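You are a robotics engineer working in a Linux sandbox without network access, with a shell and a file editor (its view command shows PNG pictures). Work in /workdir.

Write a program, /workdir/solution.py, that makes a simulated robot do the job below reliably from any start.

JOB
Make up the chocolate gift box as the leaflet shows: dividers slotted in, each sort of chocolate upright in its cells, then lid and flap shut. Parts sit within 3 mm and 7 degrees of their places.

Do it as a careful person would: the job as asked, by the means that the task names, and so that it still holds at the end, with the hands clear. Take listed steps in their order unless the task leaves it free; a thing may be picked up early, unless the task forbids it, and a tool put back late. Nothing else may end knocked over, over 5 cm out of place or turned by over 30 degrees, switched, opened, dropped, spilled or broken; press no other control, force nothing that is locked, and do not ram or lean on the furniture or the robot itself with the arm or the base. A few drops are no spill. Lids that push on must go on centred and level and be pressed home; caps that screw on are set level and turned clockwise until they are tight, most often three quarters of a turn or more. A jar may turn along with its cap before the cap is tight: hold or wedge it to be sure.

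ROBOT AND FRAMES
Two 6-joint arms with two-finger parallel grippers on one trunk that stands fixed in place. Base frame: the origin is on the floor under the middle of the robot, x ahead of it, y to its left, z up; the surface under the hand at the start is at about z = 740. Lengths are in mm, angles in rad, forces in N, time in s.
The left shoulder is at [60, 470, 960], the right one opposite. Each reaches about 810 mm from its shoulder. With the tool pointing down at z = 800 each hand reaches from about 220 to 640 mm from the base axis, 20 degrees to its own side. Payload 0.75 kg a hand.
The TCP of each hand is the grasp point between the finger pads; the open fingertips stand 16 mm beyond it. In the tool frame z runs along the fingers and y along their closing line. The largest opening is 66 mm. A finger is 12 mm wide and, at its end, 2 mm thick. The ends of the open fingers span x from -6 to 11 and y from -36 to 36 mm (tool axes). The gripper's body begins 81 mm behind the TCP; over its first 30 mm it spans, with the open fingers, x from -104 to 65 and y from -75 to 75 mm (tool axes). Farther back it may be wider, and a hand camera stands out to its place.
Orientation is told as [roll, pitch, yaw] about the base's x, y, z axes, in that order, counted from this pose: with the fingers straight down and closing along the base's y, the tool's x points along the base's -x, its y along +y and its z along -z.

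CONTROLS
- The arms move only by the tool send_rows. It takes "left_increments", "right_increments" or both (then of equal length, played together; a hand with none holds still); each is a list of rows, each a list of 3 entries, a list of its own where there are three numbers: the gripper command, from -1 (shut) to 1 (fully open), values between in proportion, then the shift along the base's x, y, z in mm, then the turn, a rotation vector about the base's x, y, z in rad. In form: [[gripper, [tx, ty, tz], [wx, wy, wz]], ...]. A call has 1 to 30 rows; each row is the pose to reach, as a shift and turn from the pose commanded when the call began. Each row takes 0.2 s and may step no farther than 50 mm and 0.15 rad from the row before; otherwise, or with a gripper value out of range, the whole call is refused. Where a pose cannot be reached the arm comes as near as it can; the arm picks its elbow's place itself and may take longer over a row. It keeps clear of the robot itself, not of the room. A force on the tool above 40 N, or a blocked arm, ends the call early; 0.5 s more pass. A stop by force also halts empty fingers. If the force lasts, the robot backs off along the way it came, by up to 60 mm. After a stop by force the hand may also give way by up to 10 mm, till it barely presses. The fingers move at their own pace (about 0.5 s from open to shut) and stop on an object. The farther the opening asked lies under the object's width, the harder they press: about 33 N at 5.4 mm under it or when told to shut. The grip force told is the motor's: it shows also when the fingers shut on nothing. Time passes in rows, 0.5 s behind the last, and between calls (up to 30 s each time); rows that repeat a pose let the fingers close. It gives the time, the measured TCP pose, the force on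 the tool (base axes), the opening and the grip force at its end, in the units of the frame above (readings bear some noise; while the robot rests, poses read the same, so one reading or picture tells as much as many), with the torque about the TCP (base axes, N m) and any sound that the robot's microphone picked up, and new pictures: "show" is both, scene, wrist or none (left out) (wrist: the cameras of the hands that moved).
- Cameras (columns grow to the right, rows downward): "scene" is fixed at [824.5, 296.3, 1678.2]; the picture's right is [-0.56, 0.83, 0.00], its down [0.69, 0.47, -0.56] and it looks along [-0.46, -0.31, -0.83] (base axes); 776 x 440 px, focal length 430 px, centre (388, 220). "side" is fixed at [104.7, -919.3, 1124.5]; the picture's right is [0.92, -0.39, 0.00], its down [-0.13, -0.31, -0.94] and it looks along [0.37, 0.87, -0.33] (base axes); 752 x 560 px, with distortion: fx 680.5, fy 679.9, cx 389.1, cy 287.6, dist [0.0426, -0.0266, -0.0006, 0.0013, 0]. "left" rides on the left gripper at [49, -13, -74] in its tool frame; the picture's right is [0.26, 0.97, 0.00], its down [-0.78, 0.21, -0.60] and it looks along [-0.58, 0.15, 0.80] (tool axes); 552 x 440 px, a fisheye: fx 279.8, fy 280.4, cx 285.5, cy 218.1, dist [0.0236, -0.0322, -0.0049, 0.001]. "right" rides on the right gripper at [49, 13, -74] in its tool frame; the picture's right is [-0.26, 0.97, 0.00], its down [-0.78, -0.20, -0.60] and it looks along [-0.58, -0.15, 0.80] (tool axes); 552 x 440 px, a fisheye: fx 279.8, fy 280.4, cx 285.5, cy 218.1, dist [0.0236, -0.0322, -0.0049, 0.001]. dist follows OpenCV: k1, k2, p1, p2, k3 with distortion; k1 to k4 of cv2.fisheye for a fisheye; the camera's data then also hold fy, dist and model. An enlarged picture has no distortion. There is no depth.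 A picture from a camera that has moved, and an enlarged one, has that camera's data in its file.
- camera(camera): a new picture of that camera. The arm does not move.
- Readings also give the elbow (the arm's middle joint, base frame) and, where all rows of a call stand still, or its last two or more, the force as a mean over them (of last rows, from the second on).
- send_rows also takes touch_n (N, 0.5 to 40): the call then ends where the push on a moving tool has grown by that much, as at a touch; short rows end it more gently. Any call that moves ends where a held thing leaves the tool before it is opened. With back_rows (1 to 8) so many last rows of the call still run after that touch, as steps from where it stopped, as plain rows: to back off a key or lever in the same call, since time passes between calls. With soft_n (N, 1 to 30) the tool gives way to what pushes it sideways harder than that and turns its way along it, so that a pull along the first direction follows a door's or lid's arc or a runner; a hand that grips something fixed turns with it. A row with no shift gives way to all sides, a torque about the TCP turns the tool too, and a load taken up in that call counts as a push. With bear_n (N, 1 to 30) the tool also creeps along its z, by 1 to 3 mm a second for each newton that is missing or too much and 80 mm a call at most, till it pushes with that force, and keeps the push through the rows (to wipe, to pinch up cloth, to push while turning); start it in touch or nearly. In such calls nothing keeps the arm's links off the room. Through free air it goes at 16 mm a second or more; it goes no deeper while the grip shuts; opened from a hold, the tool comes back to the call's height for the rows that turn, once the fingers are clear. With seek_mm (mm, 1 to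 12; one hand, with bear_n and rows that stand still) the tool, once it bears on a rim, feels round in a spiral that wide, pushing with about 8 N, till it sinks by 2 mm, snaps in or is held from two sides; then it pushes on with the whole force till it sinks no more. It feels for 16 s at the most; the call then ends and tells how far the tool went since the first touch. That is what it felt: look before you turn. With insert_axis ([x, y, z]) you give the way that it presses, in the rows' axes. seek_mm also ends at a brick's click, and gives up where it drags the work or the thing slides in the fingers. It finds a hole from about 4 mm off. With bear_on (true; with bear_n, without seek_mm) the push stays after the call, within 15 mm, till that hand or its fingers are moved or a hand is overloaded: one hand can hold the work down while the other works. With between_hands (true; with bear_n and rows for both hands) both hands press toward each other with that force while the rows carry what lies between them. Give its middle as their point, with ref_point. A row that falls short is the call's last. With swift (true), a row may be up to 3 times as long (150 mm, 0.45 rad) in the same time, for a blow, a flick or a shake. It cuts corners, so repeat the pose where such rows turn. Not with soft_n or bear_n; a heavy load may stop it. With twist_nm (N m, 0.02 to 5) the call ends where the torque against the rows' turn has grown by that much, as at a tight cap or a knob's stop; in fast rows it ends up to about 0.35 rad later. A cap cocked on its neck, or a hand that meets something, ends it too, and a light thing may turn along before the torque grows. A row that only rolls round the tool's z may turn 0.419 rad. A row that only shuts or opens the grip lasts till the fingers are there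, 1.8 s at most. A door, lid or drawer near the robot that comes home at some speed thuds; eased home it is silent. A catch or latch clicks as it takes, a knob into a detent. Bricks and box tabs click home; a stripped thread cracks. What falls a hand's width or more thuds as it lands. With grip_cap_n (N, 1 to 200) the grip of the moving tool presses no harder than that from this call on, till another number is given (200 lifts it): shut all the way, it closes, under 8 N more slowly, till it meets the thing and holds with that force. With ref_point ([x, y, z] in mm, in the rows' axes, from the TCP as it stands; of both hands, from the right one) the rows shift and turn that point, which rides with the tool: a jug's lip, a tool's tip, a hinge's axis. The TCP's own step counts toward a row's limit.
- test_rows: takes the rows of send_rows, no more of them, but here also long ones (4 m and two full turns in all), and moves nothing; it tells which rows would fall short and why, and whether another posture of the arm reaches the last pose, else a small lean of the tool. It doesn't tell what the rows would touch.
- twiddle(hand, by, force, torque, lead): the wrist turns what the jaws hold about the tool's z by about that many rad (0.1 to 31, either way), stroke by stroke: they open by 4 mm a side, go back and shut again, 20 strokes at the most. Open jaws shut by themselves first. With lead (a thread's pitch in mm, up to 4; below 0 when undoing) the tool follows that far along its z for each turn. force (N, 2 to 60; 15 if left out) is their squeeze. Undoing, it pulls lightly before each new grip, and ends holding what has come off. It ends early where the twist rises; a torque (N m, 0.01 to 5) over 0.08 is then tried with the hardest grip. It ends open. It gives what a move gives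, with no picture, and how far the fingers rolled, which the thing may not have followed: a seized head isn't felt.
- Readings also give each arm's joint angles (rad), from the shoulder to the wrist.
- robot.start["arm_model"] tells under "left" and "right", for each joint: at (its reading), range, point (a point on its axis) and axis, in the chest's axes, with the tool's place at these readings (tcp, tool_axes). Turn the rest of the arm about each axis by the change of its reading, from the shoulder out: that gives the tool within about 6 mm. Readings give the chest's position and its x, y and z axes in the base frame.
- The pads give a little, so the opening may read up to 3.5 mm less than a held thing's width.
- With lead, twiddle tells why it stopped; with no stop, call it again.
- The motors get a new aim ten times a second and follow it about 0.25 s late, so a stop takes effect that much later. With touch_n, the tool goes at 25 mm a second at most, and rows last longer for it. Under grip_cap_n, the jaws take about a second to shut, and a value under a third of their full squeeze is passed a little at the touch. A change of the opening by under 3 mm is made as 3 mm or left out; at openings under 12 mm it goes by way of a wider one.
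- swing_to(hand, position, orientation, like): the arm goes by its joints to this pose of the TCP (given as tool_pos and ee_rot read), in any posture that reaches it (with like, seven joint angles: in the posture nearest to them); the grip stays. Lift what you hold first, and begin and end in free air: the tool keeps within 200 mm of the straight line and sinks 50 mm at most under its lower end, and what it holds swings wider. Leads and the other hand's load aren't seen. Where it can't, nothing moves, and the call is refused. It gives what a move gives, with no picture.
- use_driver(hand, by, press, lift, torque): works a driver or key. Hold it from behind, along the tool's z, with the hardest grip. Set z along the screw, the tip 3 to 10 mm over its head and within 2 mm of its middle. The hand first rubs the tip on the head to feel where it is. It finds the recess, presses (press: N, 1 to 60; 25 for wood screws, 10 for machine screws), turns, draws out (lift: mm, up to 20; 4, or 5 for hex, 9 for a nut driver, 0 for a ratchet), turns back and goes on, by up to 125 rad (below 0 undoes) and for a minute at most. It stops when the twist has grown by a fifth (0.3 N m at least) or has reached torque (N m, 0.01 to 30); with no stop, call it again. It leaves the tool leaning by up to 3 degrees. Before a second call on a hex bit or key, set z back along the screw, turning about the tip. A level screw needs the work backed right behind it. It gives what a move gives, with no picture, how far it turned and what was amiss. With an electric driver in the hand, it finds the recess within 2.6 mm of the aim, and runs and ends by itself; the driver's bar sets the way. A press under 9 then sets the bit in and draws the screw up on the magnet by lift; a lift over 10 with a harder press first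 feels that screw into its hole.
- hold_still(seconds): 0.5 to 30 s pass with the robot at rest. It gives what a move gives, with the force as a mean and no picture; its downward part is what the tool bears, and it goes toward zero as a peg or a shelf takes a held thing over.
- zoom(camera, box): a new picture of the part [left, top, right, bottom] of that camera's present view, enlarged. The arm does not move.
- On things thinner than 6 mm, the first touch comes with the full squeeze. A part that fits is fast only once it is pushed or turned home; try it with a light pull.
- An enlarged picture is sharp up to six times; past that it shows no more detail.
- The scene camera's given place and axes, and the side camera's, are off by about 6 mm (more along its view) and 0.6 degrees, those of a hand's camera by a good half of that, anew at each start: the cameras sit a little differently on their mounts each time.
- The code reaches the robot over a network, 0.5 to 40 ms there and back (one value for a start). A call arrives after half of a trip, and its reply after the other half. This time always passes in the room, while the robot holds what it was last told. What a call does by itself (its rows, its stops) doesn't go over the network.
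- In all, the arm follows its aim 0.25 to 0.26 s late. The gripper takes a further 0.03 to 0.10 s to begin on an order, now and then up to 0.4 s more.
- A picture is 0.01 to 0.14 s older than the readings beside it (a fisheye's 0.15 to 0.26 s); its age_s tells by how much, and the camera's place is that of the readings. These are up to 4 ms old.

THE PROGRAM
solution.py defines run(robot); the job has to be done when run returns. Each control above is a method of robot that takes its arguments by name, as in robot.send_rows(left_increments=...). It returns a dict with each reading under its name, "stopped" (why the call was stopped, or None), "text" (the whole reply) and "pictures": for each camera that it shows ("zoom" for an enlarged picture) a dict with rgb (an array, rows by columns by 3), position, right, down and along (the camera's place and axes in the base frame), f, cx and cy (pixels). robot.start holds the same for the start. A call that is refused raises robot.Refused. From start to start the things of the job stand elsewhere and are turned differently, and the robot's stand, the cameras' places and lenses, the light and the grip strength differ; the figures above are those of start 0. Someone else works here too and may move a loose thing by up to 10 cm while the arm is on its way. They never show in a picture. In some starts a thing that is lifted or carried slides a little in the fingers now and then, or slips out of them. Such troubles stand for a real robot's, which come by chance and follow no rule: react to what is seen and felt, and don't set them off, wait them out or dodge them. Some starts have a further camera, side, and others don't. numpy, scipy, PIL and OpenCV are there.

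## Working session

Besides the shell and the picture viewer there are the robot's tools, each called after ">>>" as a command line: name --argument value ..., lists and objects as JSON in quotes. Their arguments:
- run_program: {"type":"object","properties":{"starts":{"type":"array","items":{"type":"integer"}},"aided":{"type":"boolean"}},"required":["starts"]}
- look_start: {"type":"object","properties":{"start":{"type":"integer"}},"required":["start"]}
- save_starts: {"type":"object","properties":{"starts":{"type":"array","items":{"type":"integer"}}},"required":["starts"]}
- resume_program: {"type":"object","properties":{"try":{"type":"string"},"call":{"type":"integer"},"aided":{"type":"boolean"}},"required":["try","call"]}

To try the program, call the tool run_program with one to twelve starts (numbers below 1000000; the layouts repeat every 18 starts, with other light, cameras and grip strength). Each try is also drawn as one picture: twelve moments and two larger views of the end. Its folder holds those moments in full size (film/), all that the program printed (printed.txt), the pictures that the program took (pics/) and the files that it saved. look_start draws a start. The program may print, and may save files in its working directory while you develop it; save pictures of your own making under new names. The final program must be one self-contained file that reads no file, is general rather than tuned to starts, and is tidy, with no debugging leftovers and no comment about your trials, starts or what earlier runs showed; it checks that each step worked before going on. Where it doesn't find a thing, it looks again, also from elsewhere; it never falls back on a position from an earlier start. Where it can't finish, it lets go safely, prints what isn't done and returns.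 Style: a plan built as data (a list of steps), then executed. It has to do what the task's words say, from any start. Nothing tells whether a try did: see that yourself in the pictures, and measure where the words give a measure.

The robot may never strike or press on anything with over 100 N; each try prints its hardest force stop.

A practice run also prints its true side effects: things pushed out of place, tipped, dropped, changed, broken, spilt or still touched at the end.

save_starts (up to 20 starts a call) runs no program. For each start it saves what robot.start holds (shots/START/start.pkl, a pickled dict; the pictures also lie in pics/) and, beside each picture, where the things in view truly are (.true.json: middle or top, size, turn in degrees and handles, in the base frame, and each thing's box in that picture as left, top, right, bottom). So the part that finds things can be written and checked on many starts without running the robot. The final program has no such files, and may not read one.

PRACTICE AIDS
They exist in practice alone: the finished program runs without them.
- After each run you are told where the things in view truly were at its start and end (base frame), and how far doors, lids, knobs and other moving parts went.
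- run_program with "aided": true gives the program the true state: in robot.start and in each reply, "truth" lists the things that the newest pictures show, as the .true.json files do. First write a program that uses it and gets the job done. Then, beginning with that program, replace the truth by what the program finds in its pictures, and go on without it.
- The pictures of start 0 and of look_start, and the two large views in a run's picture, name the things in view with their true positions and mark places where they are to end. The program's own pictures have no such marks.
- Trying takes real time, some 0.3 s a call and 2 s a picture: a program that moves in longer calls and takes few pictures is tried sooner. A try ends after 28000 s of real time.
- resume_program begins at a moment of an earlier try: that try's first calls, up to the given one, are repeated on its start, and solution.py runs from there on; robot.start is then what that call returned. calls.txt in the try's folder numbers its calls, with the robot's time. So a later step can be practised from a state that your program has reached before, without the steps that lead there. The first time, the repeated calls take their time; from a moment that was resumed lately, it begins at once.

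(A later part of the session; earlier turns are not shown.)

```bash
cd /workdir; cat src/a_base.py src/b_arm.py
```

```text
"""Makes up the chocolate gift box: dividers, chocolates, lid and flap.

The arms are soft and their readings are some millimetres and degrees off, so every
fine move is steered by fitting models of the parts to the hand cameras' pictures.
Lengths are in mm, angles in rad, and poses are 4 x 4 matrices.
"""
from dataclasses import dataclass, field
from functools import lru_cache
from itertools import product

import cv2
import numpy as np
from numpy.linalg import inv, norm
from scipy import ndimage
from scipy.optimize import least_squares
from scipy.spatial.transform import Rotation

TABLE = 740.0
UP = np.array([0.0, 0.0, 1.0])


class Trouble(Exception):
    """A step did not work out; the message says what was seen."""


# ------------------------------------------------------------------ geometry

def turn(vector):
    return cv2.Rodrigues(np.asarray(vector, float))[0]


def turn_of(matrix):
    return Rotation.from_matrix(matrix).as_rotvec()


def frame(rotation=np.eye(3), origin=(0, 0, 0)):
    pose = np.zeros(rotation.shape[:-2] + (4, 4))
    pose[..., :3, :3], pose[..., :3, 3], pose[..., 3, 3] = rotation, origin, 1
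    return pose


def flat(x, y, z, yaw=0.0):
    return frame(turn([0, 0, yaw]), [x, y, z])


def nudge(six):
    return frame(turn(six[3:]), six[:3])


def six_of(pose):
    return np.r_[pose[:3, 3], turn_of(pose[:3, :3])]


def shifted(pose, shift):
    return frame(pose[..., :3, :3], pose[..., :3, 3] + shift)


def carry(pose, points):
    """Points moved by a pose, or by each of a stack of poses."""
    origin = pose[:3, 3] if pose.ndim == 2 else pose[:, None, :3, 3]
    return np.asarray(points, float) @ pose[..., :3, :3].swapaxes(-1, -2) + origin


def unit(vector):
    vector = np.asarray(vector, float)
    return vector / np.maximum(norm(vector, axis=-1, keepdims=True), 1e-9)


def yaw_of(pose):
    return np.arctan2(pose[1, 0], pose[0, 0])


def levelled(pose, height=TABLE):
    return flat(pose[0, 3], pose[1, 3], height, yaw_of(pose))


def wrap(angle, period=2 * np.pi):
    return (angle + period / 2) % period - period / 2


def angle_between(a, b):
    return np.arccos(np.clip(unit(a) @ unit(b), -1, 1))


def turn_onto(a, b):
    """The shortest rotation that takes direction a to direction b."""
    axis = np.cross(a, b)
    if norm(axis) < 1e-9:
        axis = np.cross(a, [0.6, 0.8, 0.0])
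    return turn(unit(axis) * angle_between(a, b))


def tool_turn(yaw, pitch=0.0):
    """Fingers down, looking along yaw; a positive pitch leans the wrist toward the camera's side."""
    return turn([0, 0, yaw]) @ turn([0, -pitch, 0]) @ np.diag([-1.0, 1.0, -1.0])


# ------------------------------------------------------------------ arms

UPPER_ARM, FOREARM, HAND, ELBOW_SET = 305.9, 299.6, 199.6, 0.1974
FLANGE = np.array([[0.0, 0, 1], [0, 1, 0], [-1, 0, 0]])
JOINT_LOW = np.array([-1.9, -1.0, 0.62, -1.9, 0.25, -2.95])
JOINT_HIGH = np.array([1.9, 1.19, 2.75, 1.9, 2.12, 2.95])
OPEN = 66.0


def about(axis, angles):
    """Rotations about the x, y or z axis."""
    matrix = np.zeros(np.shape(angles) + (3, 3))
    a, b = (axis + 1) % 3, (axis + 2) % 3
    matrix[..., axis, axis] = 1
    matrix[..., a, a] = matrix[..., b, b] = np.cos(angles)
    matrix[..., b, a], matrix[..., a, b] = np.sin(angles), -np.sin(angles)
    return matrix


def forward(shoulder, joints):
    """The tool pose for six joint angles (or for a stack of them)."""
    q = np.moveaxis(joints, -1, 0)
    upper, fore = about(2, q[0]) @ about(1, q[1] + ELBOW_SET), about(2, q[0]) @ about(1, q[1] + q[2] - np.pi / 2)
    rotation = fore @ about(0, q[3]) @ about(1, q[4]) @ about(0, q[5]) @ FLANGE
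    return frame(rotation, shoulder + UPPER_ARM * upper[..., 2] + FOREARM * fore[..., 0] + HAND * rotation[..., 2])


def inverse(shoulder, pose):
    """Joint angles for a tool pose (or a stack of poses), elbow up."""
    w = pose[..., :3, 3] - HAND * pose[..., :3, 2] - shoulder
    waist, level, far = np.arctan2(w[..., 1], w[..., 0]), norm(w[..., :2], axis=-1), norm(w, axis=-1)
    upper = np.arctan2(level, w[..., 2]) - np.arccos(
        np.clip((UPPER_ARM ** 2 + far ** 2 - FOREARM ** 2) / (2 * UPPER_ARM * far), -1, 1))
    bend = np.arccos(np.clip((far ** 2 - UPPER_ARM ** 2 - FOREARM ** 2) / (2 * UPPER_ARM * FOREARM), -1, 1))
    fore = about(2, waist) @ about(1, upper + bend - np.pi / 2)
    m = fore.swapaxes(-1, -2) @ pose[..., :3, :3] @ FLANGE.T
    return np.stack([waist, upper - ELBOW_SET, bend + ELBOW_SET, np.arctan2(m[..., 1, 0], -m[..., 2, 0]),
                     np.arccos(np.clip(m[..., 0, 0], -1, 1)), np.arctan2(m[..., 0, 1], m[..., 0, 2])], -1)


def subdivide(start, goal, step=49.0, angle=0.148):
    """Poses along the straight way from start to goal, in steps that a row allows."""
    shift, swing = goal[:3, 3] - start[:3, 3], turn_of(goal[:3, :3] @ start[:3, :3].T)
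    count = int(np.ceil(max(norm(shift) / step, norm(swing) / angle, 1e-3)))
    return [frame(turn(swing * k / count) @ start[:3, :3], start[:3, 3] + shift * k / count)
            for k in range(1, count + 1)]


class Arm:
    """One arm. Poses are best estimates of the true ones; joint friction is made up for."""

    def __init__(self, robot, name):
        self.robot, self.name = robot, name
        self.side = 1 if name == "left" else -1
        self.shoulder = np.add(robot.start["arm_model"][name]["point"][1], robot.start["chest position"])
        self.bias = np.zeros(6)                                 # true joints less read joints
        self.sag = np.array([0, 13, 9, 0, 0, 0]) * 1e-3         # read less commanded, mid-friction
        self.band = np.array([5, 11, 8, 3, 3, 6]) * 1e-3        # half the friction band
        self.last_way = np.zeros(6)
        self.opening, self.cap, self.clicked = OPEN, 200, False
        self.note(robot.start)
        self.command, self.adrift = self.read, True             # adrift: the command is only guessed

    def note(self, reply):
        rotation = Rotation.from_euler("xyz", reply[self.name + "_ee_rot"]).as_matrix() @ tool_turn(0)
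        self.read = frame(rotation, reply[self.name + "_tool_pos"])
        self.joints = inverse(self.shoulder, self.read)
        self.width = reply[self.name + "_width"]
        self.clicked |= "click" in reply.get("text", "")
        self.reply = reply

    @property
    def pose(self):
        return self.pose_at(self.joints)

    def pose_at(self, joints):
        return forward(self.shoulder, joints + self.bias)

    def joints_for(self, pose):
        return inverse(self.shoulder, pose) - self.bias

    def slack(self, pose):
        """How far the joints stay from their limits; below zero the pose is out of reach."""
        q = self.joints_for(pose)
        return np.minimum(q - JOINT_LOW, JOINT_HIGH - q).min(-1)

    def play(self, commands, **options):
        """Sends commanded poses as rows."""
        grip = float(np.clip(2 * self.opening / OPEN - 1, -1, 1))
        while commands:
            rows = []
            for pose in commands[:30]:
                swing = turn_of(pose[:3, :3] @ self.command[:3, :3].T)
                if rows and (norm(swing) > 2.6 or norm(swing - rows[-1][2]) > 0.1495):
                    break
                rows.append([grip, (pose[:3, 3] - self.command[:3, 3]).tolist(), swing.tolist()])
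            self.note(self.robot.send_rows(**{self.name + "_increments": rows}, **options))
            if self.reply["stopped"] or "out of reach" in self.reply["text"]:
                self.command, self.adrift = forward(self.shoulder, self.joints - self.sag), True
                self.last_way[:] = 0
                raise Trouble(f"the {self.name} arm stopped: {self.reply['stopped'] or 'out of reach'}")
            self.command, commands = commands[len(rows) - 1], commands[len(rows):]

    def anchor(self):
        """In free air, sets the robot's own command to a known pose."""
        pose = forward(self.shoulder, self.joints - self.sag)
        angles = Rotation.from_matrix(pose[:3, :3] @ tool_turn(0)).as_euler("xyz")
        self.note(self.robot.swing_to(hand=self.name, position=pose[:3, 3].tolist(), orientation=angles.tolist(),
                                      like=list(self.reply[self.name + "_joint angles"])))
        self.command, self.adrift = pose, False

    def follow(self, path, learn=True, still=6e-4):
        """Runs through joint positions, each joint leading by its friction."""
        began, before = self.joints, self.joints
        commands = [self.command]
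        way = np.zeros(6)
        for index, q in enumerate(path):
            way = np.where(abs(q - before) > still, np.sign(q - before), way)
            goals = [q - self.sag + way * self.band]
            if index == 0 and len(path) > 1:
                goals.insert(0, before - self.sag + 0.8 * way * self.band)
            for goal in goals:
                commands += subdivide(commands[-1], forward(self.shoulder, goal))
            before = q
        self.play(commands[1:])
        if learn:
            missed = np.clip(self.joints - path[-1], -0.02, 0.02) * (way != 0)
            reversed_nearby = (way * self.last_way < 0) & (abs(path[-1] - began).max() < 0.1)
            wider = np.clip(self.band - 0.25 * missed * way * reversed_nearby, 0.001, 0.02) - self.band
            self.band += wider
            self.sag += 0.8 * missed + wider * way
        self.last_way = np.where(way != 0, way, self.last_way)

    def move(self, *goals, step=12.0, learn=True):
        """Goes along straight ways through the goals."""
        poses = [self.pose]
        for goal in goals:
            poses += subdivide(poses[-1], goal, step, step / 200)
        path = self.joints_for(np.array(poses[1:]))
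        if (path < JOINT_LOW - 0.09).any() or (path > JOINT_HIGH + [0, 0.03, 0, 0, 0.07, 0.09]).any():
            raise Trouble(f"the {self.name} arm can't reach there")
        self.follow(path, learn)

    def error(self, goal):
        """Level and upright distance, and angle, from a pose."""
        pose = self.pose
        gap = goal[:3, 3] - pose[:3, 3]
        return np.array([norm(gap[:2]), abs(gap[2]), norm(turn_of(goal[:3, :3] @ pose[:3, :3].T))])

    def settle(self, goal, level=0.6, upright=1.0, angle=0.012, tries=8):
        """Moves, then corrects until the readings agree with the goal."""
        for _ in range(tries):
            if (self.error(goal) < [level, upright, angle]).all():
                break
            self.move(goal)

    def grip(self, opening, cap=None, rows=3):
        self.opening = opening
        options = {}
        if cap is not None and cap != self.cap:
            self.cap, options = cap, {"grip_cap_n": cap}
        rest = forward(self.shoulder, self.joints - self.sag)
        self.play(subdivide(self.command, rest) + [rest] * (rows - 1), **options)
```

```bash
cd /workdir; cat src/c_view.py src/d_solids.py src/e_choc.py
```

```text
# ------------------------------------------------------------------ pictures and edge fitting

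class View:
    """An enlarged picture, with the best estimate of the camera's pose."""

    def __init__(self, picture, pose):
        self.rgb = cv2.GaussianBlur(picture["rgb"].astype(np.float32), (0, 0), 0.7)
        self.focal, self.centre = picture["f"], np.array([picture["cx"], picture["cy"]])
        self.size = np.array(self.rgb.shape[1::-1])
        self.pose = pose
        self.hidden = np.zeros(self.rgb.shape[:2], np.float32)
        red, _, blue = np.moveaxis(self.rgb, -1, 0)
        self.tone = (blue - red) / (blue + red + 12)            # blue high, gold low
        self.light = np.sqrt(self.rgb.mean(-1) / 255)

    def pixel(self, seen):
        """Pixels of points given in the camera's frame."""
        return seen[..., :2] / np.maximum(seen[..., 2:], 3.0) * self.focal + self.centre

    def spot(self, points):
        return self.pixel(carry(inv(self.pose), points))

    def ray(self, pixels):
        return np.concatenate([(pixels - self.centre) / self.focal, np.ones_like(pixels[..., :1])], -1)

    def ground(self, pixels, height):
        """Where the pixels' rays meet a level plane."""
        rays = self.ray(np.asarray(pixels, float)) @ self.pose[:3, :3].T
        return self.pose[:3, 3] + rays * (height - self.pose[2, 3]) / np.minimum(rays[..., 2:], -1e-3)

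    def clear(self, pixels):
        inside = ((pixels > 3) & (pixels < self.size - 4)).all(-1)
        return inside & (sample(self.hidden, pixels) < 0.1)

    def hide(self, seen):
        """Marks the outline of these points, in the camera's frame, as covered."""
        if (seen[:, 2] > 3).any():
            outline = np.clip(self.pixel(seen), -2e4, 2e4).astype(np.int32)
            cv2.fillConvexPoly(self.hidden, cv2.convexHull(outline), 1.0)


def sample(image, pixels):
    if pixels.size == 0:
        return np.zeros(pixels.shape[:-1] + image.shape[2:], np.float32)
    grid = pixels.reshape(len(pixels), -1, 2).astype(np.float32)
    values = cv2.remap(image, grid, None, cv2.INTER_LINEAR, borderMode=cv2.BORDER_REPLICATE)
    return values.reshape(pixels.shape[:-1] + image.shape[2:])


def steepest(profiles, offsets, reach):
    """Where each profile rises most, favouring the middle, and by how much."""
    rise, offsets = profiles[:, 4:] - profiles[:, :-4], offsets[2:-2]
    best = (rise * np.exp(-0.5 * (offsets / reach) ** 2))[:, 1:-1].argmax(1) + 1
    rows = np.arange(len(best))
    before, peak, after = rise[rows, best - 1], rise[rows, best], rise[rows, best + 1]
    fine = np.clip(0.5 * (before - after) / np.minimum(before - 2 * peak + after, -1e-6), -1, 1)
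    return offsets[best] + 0.5 * fine, peak


@dataclass
class Edges:
    """Points on a model's edges, with the places where a picture shows them."""
    view: View
    points: np.ndarray
    pixels: np.ndarray
    normals: np.ndarray
    expected: int

    def misses(self, pose):
        return ((self.view.pixel(carry(pose, self.points)) - self.pixels) * self.normals).sum(1)

    def agreeing(self, pose):
        return int((abs(self.misses(pose)) < 1.2).sum())


def find_edges(view, image, points, pixels, normals, reach, least):
    """Looks along each normal for the place where the image rises."""
    offsets = np.arange(-reach - 2, reach + 2.01, 0.5)
    profiles = sample(image, pixels[:, None] + normals[:, None] * offsets[:, None])
    offset, rise = steepest(profiles, offsets, reach)
    found = rise > least
    return Edges(view, points[found], (pixels + normals * offset[:, None])[found], normals[found], len(points))


def fit(place, find, spread, reaches):
    """Fits parameters so that models lie on their edges.

    place(x) gives the models' poses in their cameras, and find(poses, reach) their edges; spread is
    how far each parameter may be off. Returns the parameters, their uncertainty and the edges.
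    """
    spread = np.asarray(spread, float)
    x = np.zeros(len(spread))
    for reach in reaches:
        found = find(place(x * spread), reach)
        scale = max(0.5, reach / 5)

        def misses(x):
            return np.concatenate([edges.misses(pose) for edges, pose in zip(found, place(x * spread))]) / scale

        gaps = misses(x)
        slopes = np.stack([(misses(x + 1e-3 * way) - gaps) / 1e-3 for way in np.eye(len(x))], 1)
        step = np.zeros(len(x))
        for stage in (3, 2, 1, 1, 1, 1):
            weights = 0.3 / (1 + ((gaps + slopes @ step) / stage) ** 2)
            certainty = slopes.T @ (slopes * weights[:, None]) + np.eye(len(x))
            step = -np.linalg.solve(certainty, slopes.T @ (gaps * weights) + x)
        x += step
    return x * spread, np.sqrt(np.diag(inv(certainty))) * spread, found


def narrowing(reach):
    """Search reaches in pixels, from wide to fine."""
    reaches = [3.0, 2.5]
    while reaches[0] < reach:
        reaches.insert(0, min(reaches[0] * 1.7, reach))
    return reaches[:1] + reaches


# ------------------------------------------------------------------ the box and its dividers

BLUE, PLAIN, GOLD = 1, 0, -1


@dataclass
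class Solid:
    """Blocks (low and high corner), the tone of their faces along x, y and z, and points on edges."""
    blocks: np.ndarray
    tones: np.ndarray
    points: np.ndarray
    directions: np.ndarray

    def cast(self, pose, rays):
        """Distance along each camera ray, and the tone that it meets."""
        eye, rays = inv(pose)[:3, 3], rays @ pose[:3, :3]
        crossings = (self.blocks - eye)[None] / np.where(abs(rays) < 1e-9, 1e-9, rays)[:, None, None]
        entries = crossings.min(2)
        near, far = entries.max(2), crossings.max(2).min(2)
        near = np.where((far >= near) & (near > 0), near, np.inf)
        rows, block = np.arange(len(rays)), near.argmin(1)
        tone = self.tones[block, entries[rows, block].argmax(1)]
        return near[rows, block], np.where(np.isfinite(near[rows, block]), tone, PLAIN)


def solid(blocks, tones, outlines, spacing=4.0):
    points, directions = [], []
    for outline in outlines:
        for a, b in zip(np.array(outline, float), np.array(outline[1:], float)):
            count = max(2, int(norm(b - a) / spacing))
            points += [a + (b - a) * (k + 1) / (count + 1) for k in range(count)]
            directions += [unit(b - a)] * count
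    return Solid(np.array(blocks, float), np.array([np.broadcast_to(tone, 3) for tone in tones]),
                 np.array(points), np.array(directions))


def ring(x, y, wide, low, high):
    """The four blocks of a rectangular frame."""
    return [[[-x, -y, low], [x, wide - y, high]], [[-x, y - wide, low], [x, y, high]],
            [[-x, -y, low], [wide - x, y, high]], [[x - wide, -y, low], [x, y, high]]]


def loop(x, y, z):
    return [[x, y, z], [x, -y, z], [-x, -y, z], [-x, y, z], [x, y, z]]


# The box's frame: origin on the table, x along its length, y toward the hinge.
HALF_X, HALF_Y, RIM, WALL, LINER_TOP, FLOOR, PITCH = 87.0, 66.8, 34.2, 3.4, 26.1, 3.5, 41.0
BOX = solid(ring(HALF_X, HALF_Y, WALL, 0, RIM) + ring(HALF_X - WALL, HALF_Y - WALL, 3.2, 0, LINER_TOP)
            + [[[WALL - HALF_X, WALL - HALF_Y, 0], [HALF_X - WALL, HALF_Y - WALL, FLOOR]]],
            [BLUE] * 4 + [PLAIN] * 5,
            [loop(HALF_X, HALF_Y, RIM)[:4], loop(HALF_X, HALF_Y, 0), loop(HALF_X - WALL, HALF_Y - WALL, RIM),
             loop(HALF_X - WALL, HALF_Y - WALL, LINER_TOP)]
            + [[[x, y, 0], [x, y, RIM]] for x, y, _ in loop(HALF_X, HALF_Y, 0)[:4]])
LID = solid(ring(HALF_X, HALF_Y, 9.0, 0, 3.4), [(PLAIN, PLAIN, BLUE)] * 4,
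            [loop(x, y, z) for x, y in ((HALF_X, HALF_Y), (HALF_X - 9, HALF_Y - 9)) for z in (0, 3.4)], 8.0)
FLAP = solid([[[-86, -31, 0], [86, 0, 2.5]]], [BLUE],
             [[[-86, 0, z], [-86, -31, z], [86, -31, z], [86, 0, z]] for z in (0, 2.5)], 8.0)
LID_OPEN, FLAP_SHUT = 2.09, np.pi / 2


def lid_pose(angle):
    return nudge([0, HALF_Y, RIM + 0.8, -angle, 0, 0]) @ flat(0, -HALF_Y, 0)


def flap_pose(lid_angle, angle):
    return lid_pose(lid_angle) @ nudge([0, -HALF_Y, 1.5, angle, 0, 0])


def solid_edges(view, model, pose, reach, beside=()):
    """Finds a solid's visible edges between different tones; beside lists other (solid, pose) pairs."""
    def cast(rays):
        distances, tones = np.transpose([other.cast(where, rays) for other, where in ((model, pose), *beside)],
                                        (1, 0, 2))
        return distances.min(0), tones[distances.argmin(0), np.arange(len(rays))]

    seen = carry(pose, model.points)
    pixels = view.pixel(seen)
    normals = unit(view.pixel(carry(pose, model.points + 0.1 * model.directions)) - pixels)[:, ::-1] * [1, -1]
    keep = np.flatnonzero((seen[:, 2] > 15) & view.clear(pixels))
    seen, pixels, normals = seen[keep], pixels[keep], normals[keep]
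    step = cast(view.ray(pixels + 1.2 * normals))[1] - cast(view.ray(pixels - 1.2 * normals))[1]
    shown = (cast(seen)[0] > 1 - 0.4 / seen[:, 2]) & (step != 0)
    return find_edges(view, view.tone, model.points[keep][shown], pixels[shown],
                      (normals * np.sign(step)[:, None])[shown], reach, 0.09)


def divider_solid(half, notches, notches_up):
    """A divider, with its origin in the middle of its lower edge and x along it."""
    mouth, back = (DIVIDER_HIGH, 0.0) if notches_up else (0.0, DIVIDER_HIGH)
    middle = DIVIDER_HIGH / 2
    ends = [-half] + [x + side * 1.7 for x in notches for side in (-1, 1)] + [half]
    teeth = list(zip(ends[::2], ends[1::2]))
    blocks = [np.sort([[a, -1.5, z], [b, 1.5, middle]], 0)
              for a, b, z in [(-half, half, back)] + [(a, b, mouth) for a, b in teeth]]
    profile = [(x, z) for a, b in teeth for x, z in ((a, middle), (a, mouth), (b, mouth), (b, middle))]
    profile = [(-half, back)] + profile[1:-1] + [(half, back), (-half, back)]
    return solid(blocks, [(PLAIN, GOLD, PLAIN)] * len(blocks),
                 [[[x, y, z] for x, z in profile] for y in (-1.5, 1.5)], 3.5)


DIVIDER_HIGH = 22.0
DIVIDER_HALF = {"long": 83.5, "short": 63.0}
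DIVIDERS = {"long": divider_solid(DIVIDER_HALF["long"], (-PITCH, 0, PITCH), True),
            "short": divider_solid(DIVIDER_HALF["short"], (-PITCH / 2, PITCH / 2), False)}
SLOTS = ([("long", flat(0, y * PITCH, FLOOR)) for y in (0.5, -0.5)]
         + [("short", flat(x * PITCH, 0, FLOOR, np.pi / 2)) for x in (1, 0, -1)])


def all_edges(view, parts, reach, count=None):
    """Edges of the first so many (solid, pose) pairs, where the others don't cover them."""
    return [solid_edges(view, model, pose, reach, parts[:k] + parts[k + 1:])
            for k, (model, pose) in enumerate(parts[:count])]


def share_agreeing(found, poses):
    return sum(edges.agreeing(pose) for edges, pose in zip(found, poses)) / max(sum(e.expected for e in found), 40)


def box_guesses(view, around, within):
    """The likeliest poses of the open box, from the picture's blue parts."""
    blue = ((view.tone > 0.33) & (view.hidden == 0)).astype(np.uint8)
    scale = view.focal / max(view.pose[2, 3] - TABLE, 150)
    near = np.exp(-0.5 * (cv2.distanceTransform(1 - blue, cv2.DIST_L2, 3) / (7 * scale)) ** 2)
    likely = np.where(view.hidden > 0, 0.35, near).astype(np.float32)
    likely[[0, -1]] = likely[:, [0, -1]] = 0.25
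    unlikely = cv2.GaussianBlur(blue.astype(np.float32), (0, 0), 3 * scale)
    rim = solid([], [], [loop(HALF_X - 2, HALF_Y - 2, RIM - 3)], 20).points
    flap = [[x, -16, 0] for x in range(-75, 76, 25)]
    painted = np.vstack([rim, carry(lid_pose(LID_OPEN), rim * [1, 1, 0]), carry(flap_pose(LID_OPEN, 0), flap)])
    middle = np.array([[x, y, 0] for x in (-50, -17, 17, 50) for y in (-30, 0, 30)])
    bare = np.vstack([middle + 25 * UP, carry(lid_pose(LID_OPEN), middle),
                      solid([], [], [loop(HALF_X + 22, HALF_Y + 22, 15)[:4]], 45).points])
    steps = np.arange(-within, within + 1, 9.0)
    places = np.array([[around[0] + x, around[1] + y, TABLE] for x, y in product(steps, steps)])
    best = []
    for yaw in np.radians(np.arange(0, 360, 6)):
        score = sum(weight * sample(image, view.spot(places[:, None] + points @ about(2, yaw).T)).mean(1)
                    for weight, image, points in ((1, likely, painted), (-0.8, unlikely, bare)))
        best.append((score.max(), flat(*places[score.argmax()], yaw)))
    scores = np.array([score for score, _ in best])
    peaks = np.flatnonzero(scores >= ndimage.maximum_filter1d(scores, 7, mode="wrap"))
    return [best[k][1] for k in sorted(peaks, key=lambda k: -scores[k])[:3]]


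# ------------------------------------------------------------------ chocolates

HEIGHT = {"foil": 27.0, "star": 25.0, "nut": 24.0}
CUP_RADIUS = 13.5


@dataclass(eq=False)
class Chocolate:
    """The pose has its origin under the cup and z toward the top."""
    sort: str
    pose: np.ndarray

    @property
    def middle(self):
        return carry(self.pose, [0, 0, HEIGHT[self.sort] / 2])


def chocolate_hull(sort):
    angles = np.arange(12) * np.pi / 6
    return np.array([[14 * np.cos(a), 14 * np.sin(a), z] for a in angles for z in (0, HEIGHT[sort])])
```

```bash
cd /workdir; cat src/f_hand.py src/g_bench.py src/h_worker.py
```

```text
# ------------------------------------------------------------------ hands

TIP = 16.0
# A finger's cross sections: z, then its span along x, then its span outward from the opening.
FINGER = np.array([[TIP, -5, 5, 0, 1.7], [-4, -12.1, 8.7, 2, 11.3], [-22, -17, 15, 3.5, 20],
                   [-42, -23, 21, 5, 32], [-80, -23, 21, 5, 30]])
# The rest of the gripper as balls (centre, radius): rail, camera, rear block, housing.
BODY = np.array([[x, y, -96, 16] for x in (-10, 10) for y in range(-62, 63, 31)]
                + [[58, -13, -86, 20], [58, 13, -86, 20], [35, 0, -105, 22], [-48, 0, -112, 22]]
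                + [[x, y, z, 18] for x, z in ((-82, -112), (-108, -128), (-92, -145)) for y in (-9, 9)]
                + [[0, 0, z, 42] for z in (-140, -175, -210)], float)
BODY_BLOCKS = np.array([[[-24, -75, -115], [24, 75, -80]], [[20, -28, -115], [76, 28, -70]],
                        [[-126, -26, -160], [-30, 26, -95]], [[-42, -42, -260], [42, 42, -115]]], float)
CLEAR_VIEW = unit([-0.12, 0, 1])        # the middle of what the camera sees past the fingers


def finger_corners(side, opening, sections):
    return np.array([[x, side * (opening / 2 + y), z] for z, x0, x1, y0, y1 in sections
                     for x in (x0, x1) for y in (y0, y1)])


def block_corners(block):
    return np.array(list(product(*block.T)))


def finger_balls(opening):
    balls = []
    for side, z in product((-1, 1), (16, 13, 10, 6, 2, -4, -12, -22, -36, -52)):
        x0, x1, y0, y1 = (np.interp(-z, -FINGER[:, 0], column) for column in FINGER.T[1:])
        radius = (y1 - y0) / 2
        balls += [[x, side * (opening / 2 + y0 + radius), z, radius]
                  for x in np.linspace(x0 + 0.7 * radius, x1 - 0.7 * radius, 3)]
    return np.array(balls)


def camera_pose(picture):
    u, _, v = np.linalg.svd(np.stack([picture[axis] for axis in ("right", "down", "along")], 1))
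    return frame(u @ v, picture["position"])


class Hand(Arm):
    """An arm with its gripper and camera."""

    def __init__(self, robot, name):
        super().__init__(robot, name)
        picture = robot.start["pictures"][name]
        self.lens = inv(self.read) @ camera_pose(picture)           # the camera in the tool
        self.fisheye = picture["f"], np.array([picture["cx"], picture["cy"]]), picture["rgb"].shape[1::-1]
        self.load = np.zeros((0, 4))                                # what it holds, as balls in the tool

    def balls(self, opening=None):
        return np.vstack([finger_balls(self.width if opening is None else opening), BODY, self.load])

    def shapes(self):
        """The gripper as convex pieces, in the tool's frame."""
        return ([finger_corners(side, self.width, FINGER[k:k + 2]) for side in (-1, 1) for k in range(len(FINGER) - 1)]
                + [block_corners(block) for block in BODY_BLOCKS])

    def look(self, points):
        """An enlarged picture that holds as much of these points as the camera sees."""
        seen = carry(inv(self.pose @ self.lens), points)
        window = np.clip(seen[:, :2] / np.maximum(seen[:, 2:], 1), [-1.05, -1.3], [1.05, 0.75])
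        corners = np.array(list(product(*np.transpose([window.min(0) - 0.03, window.max(0) + 0.03]))))
        focal, centre, size = self.fisheye
        far = np.maximum(norm(corners, axis=1, keepdims=True), 1e-6)
        corners = (corners / far * np.arctan(far) * focal + centre).reshape(2, 2, 2)
        low, high = [corners[0, :, 0].max(), corners[:, 0, 1].max()], [corners[1, :, 0].min(), corners[:, 1, 1].min()]
        half = np.maximum(np.subtract(high, low) / 2, 30)
        middle = np.clip(np.add(low, high) / 2, half, size - half)
        reply = self.robot.zoom(camera=self.name, box=np.r_[middle - half, middle + half].round().tolist())
        view = View(reply["pictures"]["zoom"], self.pose @ self.lens)
        for shape in self.shapes()[:9]:
            view.hide(carry(inv(self.lens), shape))
        view.hidden = cv2.dilate(view.hidden, np.ones((5, 5), np.uint8))
        return view

    def find_lens(self):
        """Measures where the camera sits, from the outline of the open fingertips."""
        view = self.look(carry(self.pose, [[x, y, 10] for x in (-25, 25) for y in (-60, 60)]))

        def find(poses, reach):
            points, normals = [], []
            for side in (-1, 1):
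                corners = finger_corners(side, self.width, FINGER[:2])
                pixels = view.pixel(carry(poses[0], corners))
                hull = cv2.convexHull(pixels.astype(np.float32), returnPoints=False)[:, 0]
                for a, b in zip(hull, np.roll(hull, -1)):
                    normal = unit((pixels[b] - pixels[a])[::-1] * [1, -1])
                    count = int(norm(pixels[b] - pixels[a]) / 3) * (min(a, b) < 4)
                    points += [corners[a] + (corners[b] - corners[a]) * (k + 0.5) / count for k in range(count)]
                    normals += [normal * np.sign(normal @ (pixels[a] - pixels.mean(0)))] * count
            points = np.array(points)
            return [find_edges(view, view.light, points, view.pixel(carry(poses[0], points)), np.array(normals),
                               reach, 0.06)]

        def place(x):
            return [inv(shifted(self.lens, x))]

        shift, _, found = fit(place, find, [5, 5, 5], [40, 30] + narrowing(25))
        if share_agreeing(found, place(shift)) < 0.6:
            raise Trouble(f"the {self.name} fingertips don't stand out in the picture")
        self.lens = shifted(self.lens, shift)


# ------------------------------------------------------------------ what is known of the table

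BOARD_TOP = TABLE + 15
PLINTH = np.array([[-200, -700, TABLE], [200, 700, 836]])       # the robot's own base
LEAFLET_FOOT = 540.0


@dataclass(eq=False)
class Divider:
    kind: str
    pose: np.ndarray


@dataclass
class Bench:
    box: np.ndarray = None
    lid: float = LID_OPEN
    flap: float = 0.0
    seated: list = field(default_factory=list)          # numbers of the slots that hold a divider
    dividers: list = field(default_factory=list)        # those not in the box yet
    chocolates: list = field(default_factory=list)      # those not in their cells yet
    packed: dict = field(default_factory=dict)          # cell -> chocolate, posed in the box's frame
    boards: list = field(default_factory=list)          # tray and rack: (pose, half sizes)

    def parts(self):
        """The box with its dividers, then lid and flap, in the box's frame."""
        return ([(BOX, np.eye(4))] + [(DIVIDERS[SLOTS[k][0]], SLOTS[k][1]) for k in self.seated]
                + [(LID, lid_pose(self.lid)), (FLAP, flap_pose(self.lid, self.flap))])

    def placed_chocolates(self):
        """Each chocolate with its pose in the base frame."""
        return ([(each, each.pose) for each in self.chocolates]
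                + [(each, self.box @ each.pose) for each in self.packed.values()])

    def obstacles(self, without=()):
        """Blocks and cylinders: (pose, low and high corner, whether round)."""
        found = [(np.eye(4), PLINTH, False)]
        found += [(pose, np.array([[-x, -y, -15], [x, y, 0]]), False) for pose, (x, y) in self.boards]
        found += [(pose, np.array([[-CUP_RADIUS, -CUP_RADIUS, 0], [CUP_RADIUS, CUP_RADIUS, HEIGHT[each.sort]]]), True)
                  for each, pose in self.placed_chocolates() if each not in without]
        dividers = [(each.kind, each.pose) for each in self.dividers if each not in without]
        if self.box is None:
            found.append((np.eye(4), np.array([[200, -300, TABLE], [700, 450, TABLE + 195]]), False))
        elif "box" not in without:
            dividers += [(SLOTS[k][0], self.box @ SLOTS[k][1]) for k in self.seated]
            found += [(self.box, block, False) for block in BOX.blocks if "walls" not in without]
            if "lid" not in without:
                found.append((self.box @ lid_pose(self.lid), np.array([[-HALF_X, -HALF_Y, 0], [HALF_X, HALF_Y, 4]]), False))
                found.append((self.box @ flap_pose(self.lid, self.flap), FLAP.blocks[0], False))
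        return found + [(pose, np.array([[-DIVIDER_HALF[kind], -1.5, 0], [DIVIDER_HALF[kind], 1.5, DIVIDER_HIGH]]), False)
                        for kind, pose in dividers]


def distances(obstacles, points, horizon=70.0):
    """The signed distance from each point to the nearest obstacle, up to the horizon."""
    nearest = np.full(len(points), horizon)
    for pose, block, is_round in obstacles:
        corners = carry(pose, block_corners(block))
        near = np.flatnonzero(((points > corners.min(0) - horizon) & (points < corners.max(0) + horizon)).all(1))
        local, half = abs(carry(inv(pose), points[near]) - block.mean(0)), np.ptp(block, axis=0) / 2
        over = np.stack([norm(local[:, :2], axis=1), local[:, 2]], 1) - half[1:] if is_round else local - half
        nearest[near] = np.minimum(nearest[near], norm(np.maximum(over, 0), axis=1) + np.minimum(over.max(1), 0))
    return nearest


def clearance(obstacles, poses, balls, table=TABLE):
    """For each tool pose, how far the balls stay from obstacles, table and leaflet."""
    centres = carry(poses, balls[:, :3])
    gaps = distances(obstacles, centres.reshape(-1, 3)).reshape(centres.shape[:2])
    foot = np.maximum(LEAFLET_FOOT, poses[:, :1, 3] + 35)
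    leaflet = 0.87 * (foot + 0.55 * (centres[..., 2] - TABLE) - centres[..., 0])
    return (np.minimum(np.minimum(gaps, leaflet), centres[..., 2] - table) - balls[:, 3]).min(1)


# ------------------------------------------------------------------ moving and looking

LOOKING_TURNS = np.array([tool_turn(yaw, pitch) for yaw in np.radians(np.arange(0, 360, 15))
                          for pitch in np.arange(-1.0, 1.01, 0.1)])


class Worker:
    """Both hands, and what they know of the table."""

    def __init__(self, robot):
        self.left, self.right = self.hands = Hand(robot, "left"), Hand(robot, "right")
        self.bench = Bench()

    def other(self, hand):
        return self.right if hand is self.left else self.left

    def obstacles(self, hand, without=()):
        other = self.other(hand)
        wide = other.width / 2 + 32
        blocks = [] if "hand" in without else [*BODY_BLOCKS, np.array([[-23, -wide, -80], [21, wide, TIP]])]
        return self.bench.obstacles(without) + [(other.pose, block, False) for block in blocks]

    def rate(self, hand, poses, balls, without=(), least=2.0, ample=12.0):
        """The cost of tool poses: low with room for the joints and the gripper, endless without."""
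        cost = np.full(len(poses), np.inf)
        q = hand.joints_for(poses)
        slack = np.minimum(q - JOINT_LOW, JOINT_HIGH - q)
        able = np.flatnonzero(slack.min(1) > 0)
        if len(able):
            gap = clearance(self.obstacles(hand, without), poses[able], balls)
            tight = np.maximum(1 - slack[able] / [0.2, 0.15, 0.4, 0.2, 0.2, 0.2], 0) ** 2
            cramped = np.maximum((ample - gap) / (ample - least), 0) ** 2
            cost[able] = np.where(gap >= least, 2 * tight.sum(1) + 3 * cramped + 0.1 * abs(q[able, 5]), np.inf)
        return cost

    def raised(self, hand, pose, height):
        """Joints for a pose lifted to a height, and drawn in as far as the arm's reach asks."""
        pose = shifted(pose, UP * max(height - pose[2, 3], 0))
        wrist = pose[:3, 3] - HAND * pose[:3, 2] - hand.shoulder
        excess = max(norm(wrist[:2]) - np.sqrt(575 ** 2 - wrist[2] ** 2), 0)
        return np.clip(hand.joints_for(shifted(pose, -excess * unit(wrist * [1, 1, 0]))), JOINT_LOW, JOINT_HIGH)

    def travel(self, hand, goal, without=(), margin=14.0):
        """Takes the shortest of a few ways that keeps clear of everything known."""
        obstacles, balls, start = self.obstacles(hand, without), hand.balls(), hand.pose
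        if hand.adrift and clearance(obstacles, start[None], balls)[0] > 10:
            hand.anchor()
        front = frame(tool_turn(-0.7 * hand.side), [270, 230 * hand.side, 0])
        routes = []
        for height, detour in product((0, 815, 850, 900, 960, 1010), (False, True)):
            stops = [self.raised(hand, pose, max(height, 850 * (pose is front)))
                     for pose in [start, front, goal][::2 - detour]]
            if detour:
                stops[1][5] = (stops[0][5] + stops[2][5]) / 2
            stops = [hand.joints] + stops * bool(height or detour) + [hand.joints_for(goal)]
            path = [stops[0]]
            for a, b in zip(stops, stops[1:]):
                count = int(np.ceil(max(abs((b - a) * [5.5, 5.5, 4.5, 2.5, 2.5, 2]).max() * 4.2, 1)))
                path += [a + (b - a) * k / count for k in range(1, count + 1)] if abs(b - a).max() > 1e-3 else []
            routes.append(np.array(path))
        best, least = None, np.inf
        for path in sorted(routes, key=len):
            fine = np.vstack([path[:1]] + [a + (b - a) * [[1 / 3], [2 / 3], [1]] for a, b in zip(path, path[1:])])
            poses = hand.pose_at(fine)
            gaps = clearance(obstacles, poses, balls)
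            run = np.r_[0, np.cumsum(norm(np.diff(poses[:, :3, 3], axis=0), axis=1))]
            short = (np.minimum(margin, np.minimum(gaps[0] + run / 8, gaps[-1] + (run[-1] - run) / 8)) - gaps).max()
            if short < least:
                best, least = path, short
            if least < 2:
                break
        if least > margin - 4:
            raise Trouble(f"the {hand.name} hand has no clear way")
        if len(best) > 1:
            hand.follow(best[1:])

    def park(self, hand):
        goal = frame(tool_turn(0.1 * hand.side), [300, 480 * hand.side, 940])
        if hand.error(goal)[0] > 60:
            self.travel(hand, goal)

    def viewpoint(self, hand, point, distance, slant=0.0, azimuth=None, roll=0.0):
        """A tool pose that sees a point past the fingers, as near to the wanted direction as can be."""
        if azimuth is None:
            azimuth = np.arctan2(*(point - hand.shoulder)[1::-1])
        wanted = about(2, azimuth) @ about(1, -slant) @ -UP
        turns = np.tile(LOOKING_TURNS, (3, 1, 1))
        ranges = np.repeat([distance, distance * 1.2, distance * 1.5], len(LOOKING_TURNS))
        sights = turns @ CLEAR_VIEW
        poses = frame(turns, point - sights * ranges[:, None] - turns @ hand.lens[:3, 3])
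        cost = (6 * np.arccos(np.clip(sights @ wanted, -1, 1)) + 3 * (ranges / distance - 1)
                + 0.8 * abs(wrap(hand.joints_for(poses)[:, 5] - roll)))
        cost[hand.slack(poses) <= 0] = np.inf
        few = np.argsort(cost)[:150]
        cost = cost[few] + self.rate(hand, poses[few], hand.balls(), least=12, ample=30)
        if not np.isfinite(cost.min()):
            raise Trouble(f"the {hand.name} hand finds no place to look from")
        return poses[few[cost.argmin()]]

    def look(self, hand, points):
        view = hand.look(points)
        other = self.other(hand)
        for shape in other.shapes():
            middle = shape.mean(0)
            view.hide(carry(inv(view.pose) @ other.pose, shape + 4 * np.sign(shape - middle)))
        return view

    def look_down(self, hand, point, radius, distance, **direction):
        self.travel(hand, self.viewpoint(hand, np.array(point, float), distance, **direction))
        return self.look(hand, point + block_corners(np.array([[-radius, -radius, 0], [radius, radius, 0]])))

    # -------------------------------------------------------------- seeing the box

    def look_at_box(self, hand):
        reach = np.array([[-HALF_X - 14, -HALF_Y - 14, 0], [HALF_X + 14, HALF_Y + 14, RIM + 25]])
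        view = self.look(hand, carry(self.bench.box, block_corners(reach)))
        return view

    def box_parts(self, box):
        return [(model, box @ pose) for model, pose in self.bench.parts()]

    def fit_box(self, view, guess, off):
        """The box's pose as this picture shows it, and the share of its edges that agree."""
        start = inv(view.pose) @ guess
        parts = self.bench.parts()
        rigid = len(parts) - 2 * (self.bench.lid > 0)

        def place(x):
            box = start @ nudge(x)
            return [box @ pose for _, pose in parts]

        def find(poses, reach):
            return all_edges(view, [(model, pose) for (model, _), pose in zip(parts, poses)], reach, rigid)

        x, _, found = fit(place, find, [off] * 3 + [off / 200] * 3, narrowing(off * view.focal / start[2, 3].clip(80)))
        return guess @ nudge(x), share_agreeing(found, place(x))

    def search_box(self, view, around, within):
        fits = [self.fit_box(view, guess, 14) for guess in box_guesses(view, around, within)]
        return next((pose for pose, share in fits if share > 0.6), None)

    def see_box(self, hand, off=6.0):
        """Looks from where the hand is; returns the box's pose as this arm has to aim for it."""
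        view = self.look_at_box(hand)
        box, share = self.fit_box(view, self.bench.box, off)
        if share < 0.6:
            box, share = self.fit_box(view, self.bench.box, 3 * off)
        if share < 0.6:
            raise Trouble("the box isn't where it was")
        self.bench.box = levelled(box)
        return box

    def find_box(self):
        for hand, point in ((self.left, (420, 80)), (self.right, (400, 0)), (self.left, (330, 200)),
                            (self.right, (350, -150)), (self.left, (520, 150))):
            self.park(self.other(hand))
            view = self.look_down(hand, (*point, TABLE), 280, 320, slant=0.25)
            box = self.search_box(view, point, 200)
            if box is not None:
                self.bench.box = levelled(box)
                return
        raise Trouble("the box is nowhere to be seen")

    # -------------------------------------------------------------- calibration

    def measure_fingers(self):
        for hand in self.hands:
            hand.anchor()
        for hand in self.hands:
            for x in (380, 450, 320):
                self.travel(hand, frame(tool_turn(0, -0.1), [x, 380 * hand.side, 980]))
                try:
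                    hand.find_lens()
                    break
                except Trouble as trouble:
                    print(trouble)
            else:
                raise Trouble(f"the {hand.name} camera's place can't be measured")

    def calibrate(self):
        """Finds each joint's offset from views of the box in several postures."""
        sightings = []
        for hand in self.hands:
            self.park(self.other(hand))
            for slant, roll, distance in ((0.3, 0, 300), (0.1, 1.5, 240), (0.8, 0, 280), (0.2, -1.5, 240)):
                self.travel(hand, self.viewpoint(hand, self.bench.box[:3, 3], distance, slant, roll=roll))
                view = self.look(hand, self.bench.box[:3, 3] + block_corners(np.outer([-1, 1], [150, 150, 0])))
                box, share = self.fit_box(view, self.bench.box, 14)
                box = box if share > 0.6 else self.search_box(view, self.bench.box[:3, 3], 110)
                if box is not None:
                    sightings.append((hand, hand.joints, inv(hand.pose) @ box))
                    misses = self.fit_joints(sightings)
        if min(sum(seen is hand for seen, _, _ in sightings) for hand in self.hands) < 2 or misses.max() > 6:
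            raise Trouble("the views of the box don't agree")

    def fit_joints(self, sightings):
        def misses(x):
            box = inv(flat(x[0], x[1], TABLE, x[2]))
            bias = dict(zip(self.hands, x[3:].reshape(2, 6)))
            return np.array([six_of(box @ forward(hand.shoulder, joints + bias[hand]) @ seen) / ([1.5] * 3 + [0.008] * 3)
                             for hand, joints, seen in sightings])

        start = np.r_[self.bench.box[:2, 3], yaw_of(self.bench.box), self.left.bias, self.right.bias]
        x = least_squares(lambda x: np.r_[misses(x).ravel(), x[3:] / 0.025], start, x_scale="jac").x
        self.bench.box = flat(x[0], x[1], TABLE, x[2])
        self.left.bias, self.right.bias = x[3:].reshape(2, 6)
        return abs(misses(x))
```

```bash
cd /workdir; cat dev.py e11.py mk.sh
```

```text
# ---- development only
import pickle, copy, time, io, base64, zlib, traceback
np.set_printoptions(precision=1,suppress=True,linewidth=170)
LOG=[];SEEN={};CK={};TXT=[];NC=[0,0]
def dbg(*a): TXT.append(' '.join(str(x) for x in a))
def plain(w):
    st=dict(bench={k:v for k,v in w.bench.__dict__.items()},hands=[{k:v for k,v in h.__dict__.items() if k not in('robot','reply')} for h in w.hands],rest={k:v for k,v in w.__dict__.items() if k not in('bench','hands','left','right')})
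    b=io.BytesIO()
    class P(pickle.Pickler):
        def persistent_id(s,o): return o.__name__ if o in (Chocolate,Divider) else None if isinstance(o,type) else None
    class P(pickle.Pickler):
        def persistent_id(s,o): return o.__name__ if isinstance(o,type) and o.__name__ in('Chocolate','Divider') else None
        def reducer_override(s,o):
            if type(o).__name__ in('Chocolate','Divider'): return type(o),tuple(o.__dict__.values())
            return NotImplemented
    P(b).dump(st);return b.getvalue()
def restore(data,robot=None):
    class U(pickle.Unpickler):
        def persistent_load(s,n): return globals()[n]
    st=U(io.BytesIO(data)).load();w=Job.__new__(Job);w.bench=Bench(**st['bench']);w.__dict__.update(st['rest']);hs=[]
    for d in st['hands']:
        h=Hand.__new__(Hand);h.__dict__.update(d);h.robot=robot;hs.append(h)
        if robot: h.reply=robot.start
    w.left,w.right=w.hands=tuple(hs);return w
class Spy:
    def __init__(s,robot): s.r=robot;s.start=robot.start;s.Refused=robot.Refused;s.truth(robot.start)
    def truth(s,r):
        for t in r.get('truth',[]): SEEN[(t['name'],tuple(t['centre']))]=t
    def __getattr__(s,n):
        def call(**k):
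            r=getattr(s.r,n)(**k);NC[0]+=1;NC[1]+=n=='zoom';s.truth(r);s.last=r
            for l in r['text'].split('\n'):
                if l.startswith('heard'): dbg('   ',r['time'],l)
            return r
        return call
_look=Hand.look
def look(self,points):
    v=_look(self,points);r=self.robot.last;c=r['pictures']['zoom']
    import sys
    f=sys._getframe(1);names=[]
    while f and len(names)<5: names.append(f.f_code.co_name);f=f.f_back
    LOG.append(dict(n=len(LOG),call=NC[0],time=self.reply['time'],hand=self.name,stack=names,state=plain(W[0]),pic={k:x for k,x in c.items() if k!='rgb'},truth=r.get('truth')))
    return v
Hand.look=look
W=[None]
def checkpoint(tag): CK[tag]=(NC[0],plain(W[0]));dbg('==',tag,'call',NC[0],'pic',len(LOG),'t',W[0].left.robot.__dict__.get('last',{}).get('time'),'real',round(time.time()-T0),'cpu',round(time.process_time()))
def finish():
    pickle.dump(dict(LOG=LOG,CK=CK,SEEN=SEEN),open('log.pkl','wb'));open('dbg.txt','w').write('\n'.join(TXT)+'\n')
T0=time.time()
def begin(robot):
    spy=Spy(robot)
    if 'RESUME' in globals():
        W[0]=restore(zlib.decompress(base64.b64decode(RESUME[1])),spy);NC[0]=RESUME[0]
    else: W[0]=Job(spy)
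    return W[0]
def truth_chocs(w):
    for t in SEEN.values():
        if t['name'].endswith('chocolate'):
            s={'foi':'foil','sta':'star','nut':'nut'}[t['name'][:3]];w.bench.chocolates.append(Chocolate(s,flat(t['centre'][0],t['centre'][1],t['centre'][2]-HEIGHT[s]/2)))
Job=Worker
def run(robot):
    w=begin(robot)
    try:
        w.measure_fingers();print([h.lens[:3,3] for h in w.hands]);checkpoint('fingers')
        w.find_box();print(w.bench.box[:2,3],np.degrees(yaw_of(w.bench.box)));checkpoint('find')
        fj=w.fit_joints
        def f(s):
            m=fj(s);dbg(len(s),m.max(0),w.bench.box[:2,3],w.left.bias*1000,w.right.bias*1000);return m
        w.fit_joints=f; 
        try: pass
        finally: del w.fit_joints
        o=Worker.fit_joints
        def g(self,s):
            m=o(self,s);dbg(len(s),m.max(0),w.bench.box[:2,3],w.left.bias*1000,w.right.bias*1000);return m
        Worker.fit_joints=g
        w.calibrate();print(TXT[-1],np.degrees(yaw_of(w.bench.box)));checkpoint('cal')
        for h,pts in ((w.right,((340,-100),(540,-100),(540,-350),(340,-350))),(w.left,((340,150),(540,150),(440,370)))):
            w.park(w.other(h))
            for p in pts: w.look_down(h,(*p,TABLE),200,330)
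        w.look_down(w.left,(440,370,TABLE+25),170,300,slant=.6,azimuth=0)
        checkpoint('survey')
        w.park(w.left);truth_chocs(w);R=w.right
        for k,c in enumerate(w.bench.chocolates):
            az=np.arctan2(*(c.middle-R.shoulder)[1::-1])
            Rs=np.array([tool_turn(az+y,p) for y in(0,.8,-.8,1.6,-1.6) for p in (.5,.25,0,-.25,-.5)]);G=frame(Rs,c.middle-Rs[:,:,2]*52)
            cost=w.rate(R,G,R.balls(),least=10,ample=20)+np.random.RandomState(k).rand(len(G))
            if np.isfinite(cost.min()):
                w.travel(R,G[cost.argmin()]);w.look(R,c.middle+block_corners(np.outer([-1,1],[40,40,10])))
    finally: finish()
#!/bin/bash
cd /workdir; cat src/[a-y]_*.py "$@" > /workdir/solution.py
```

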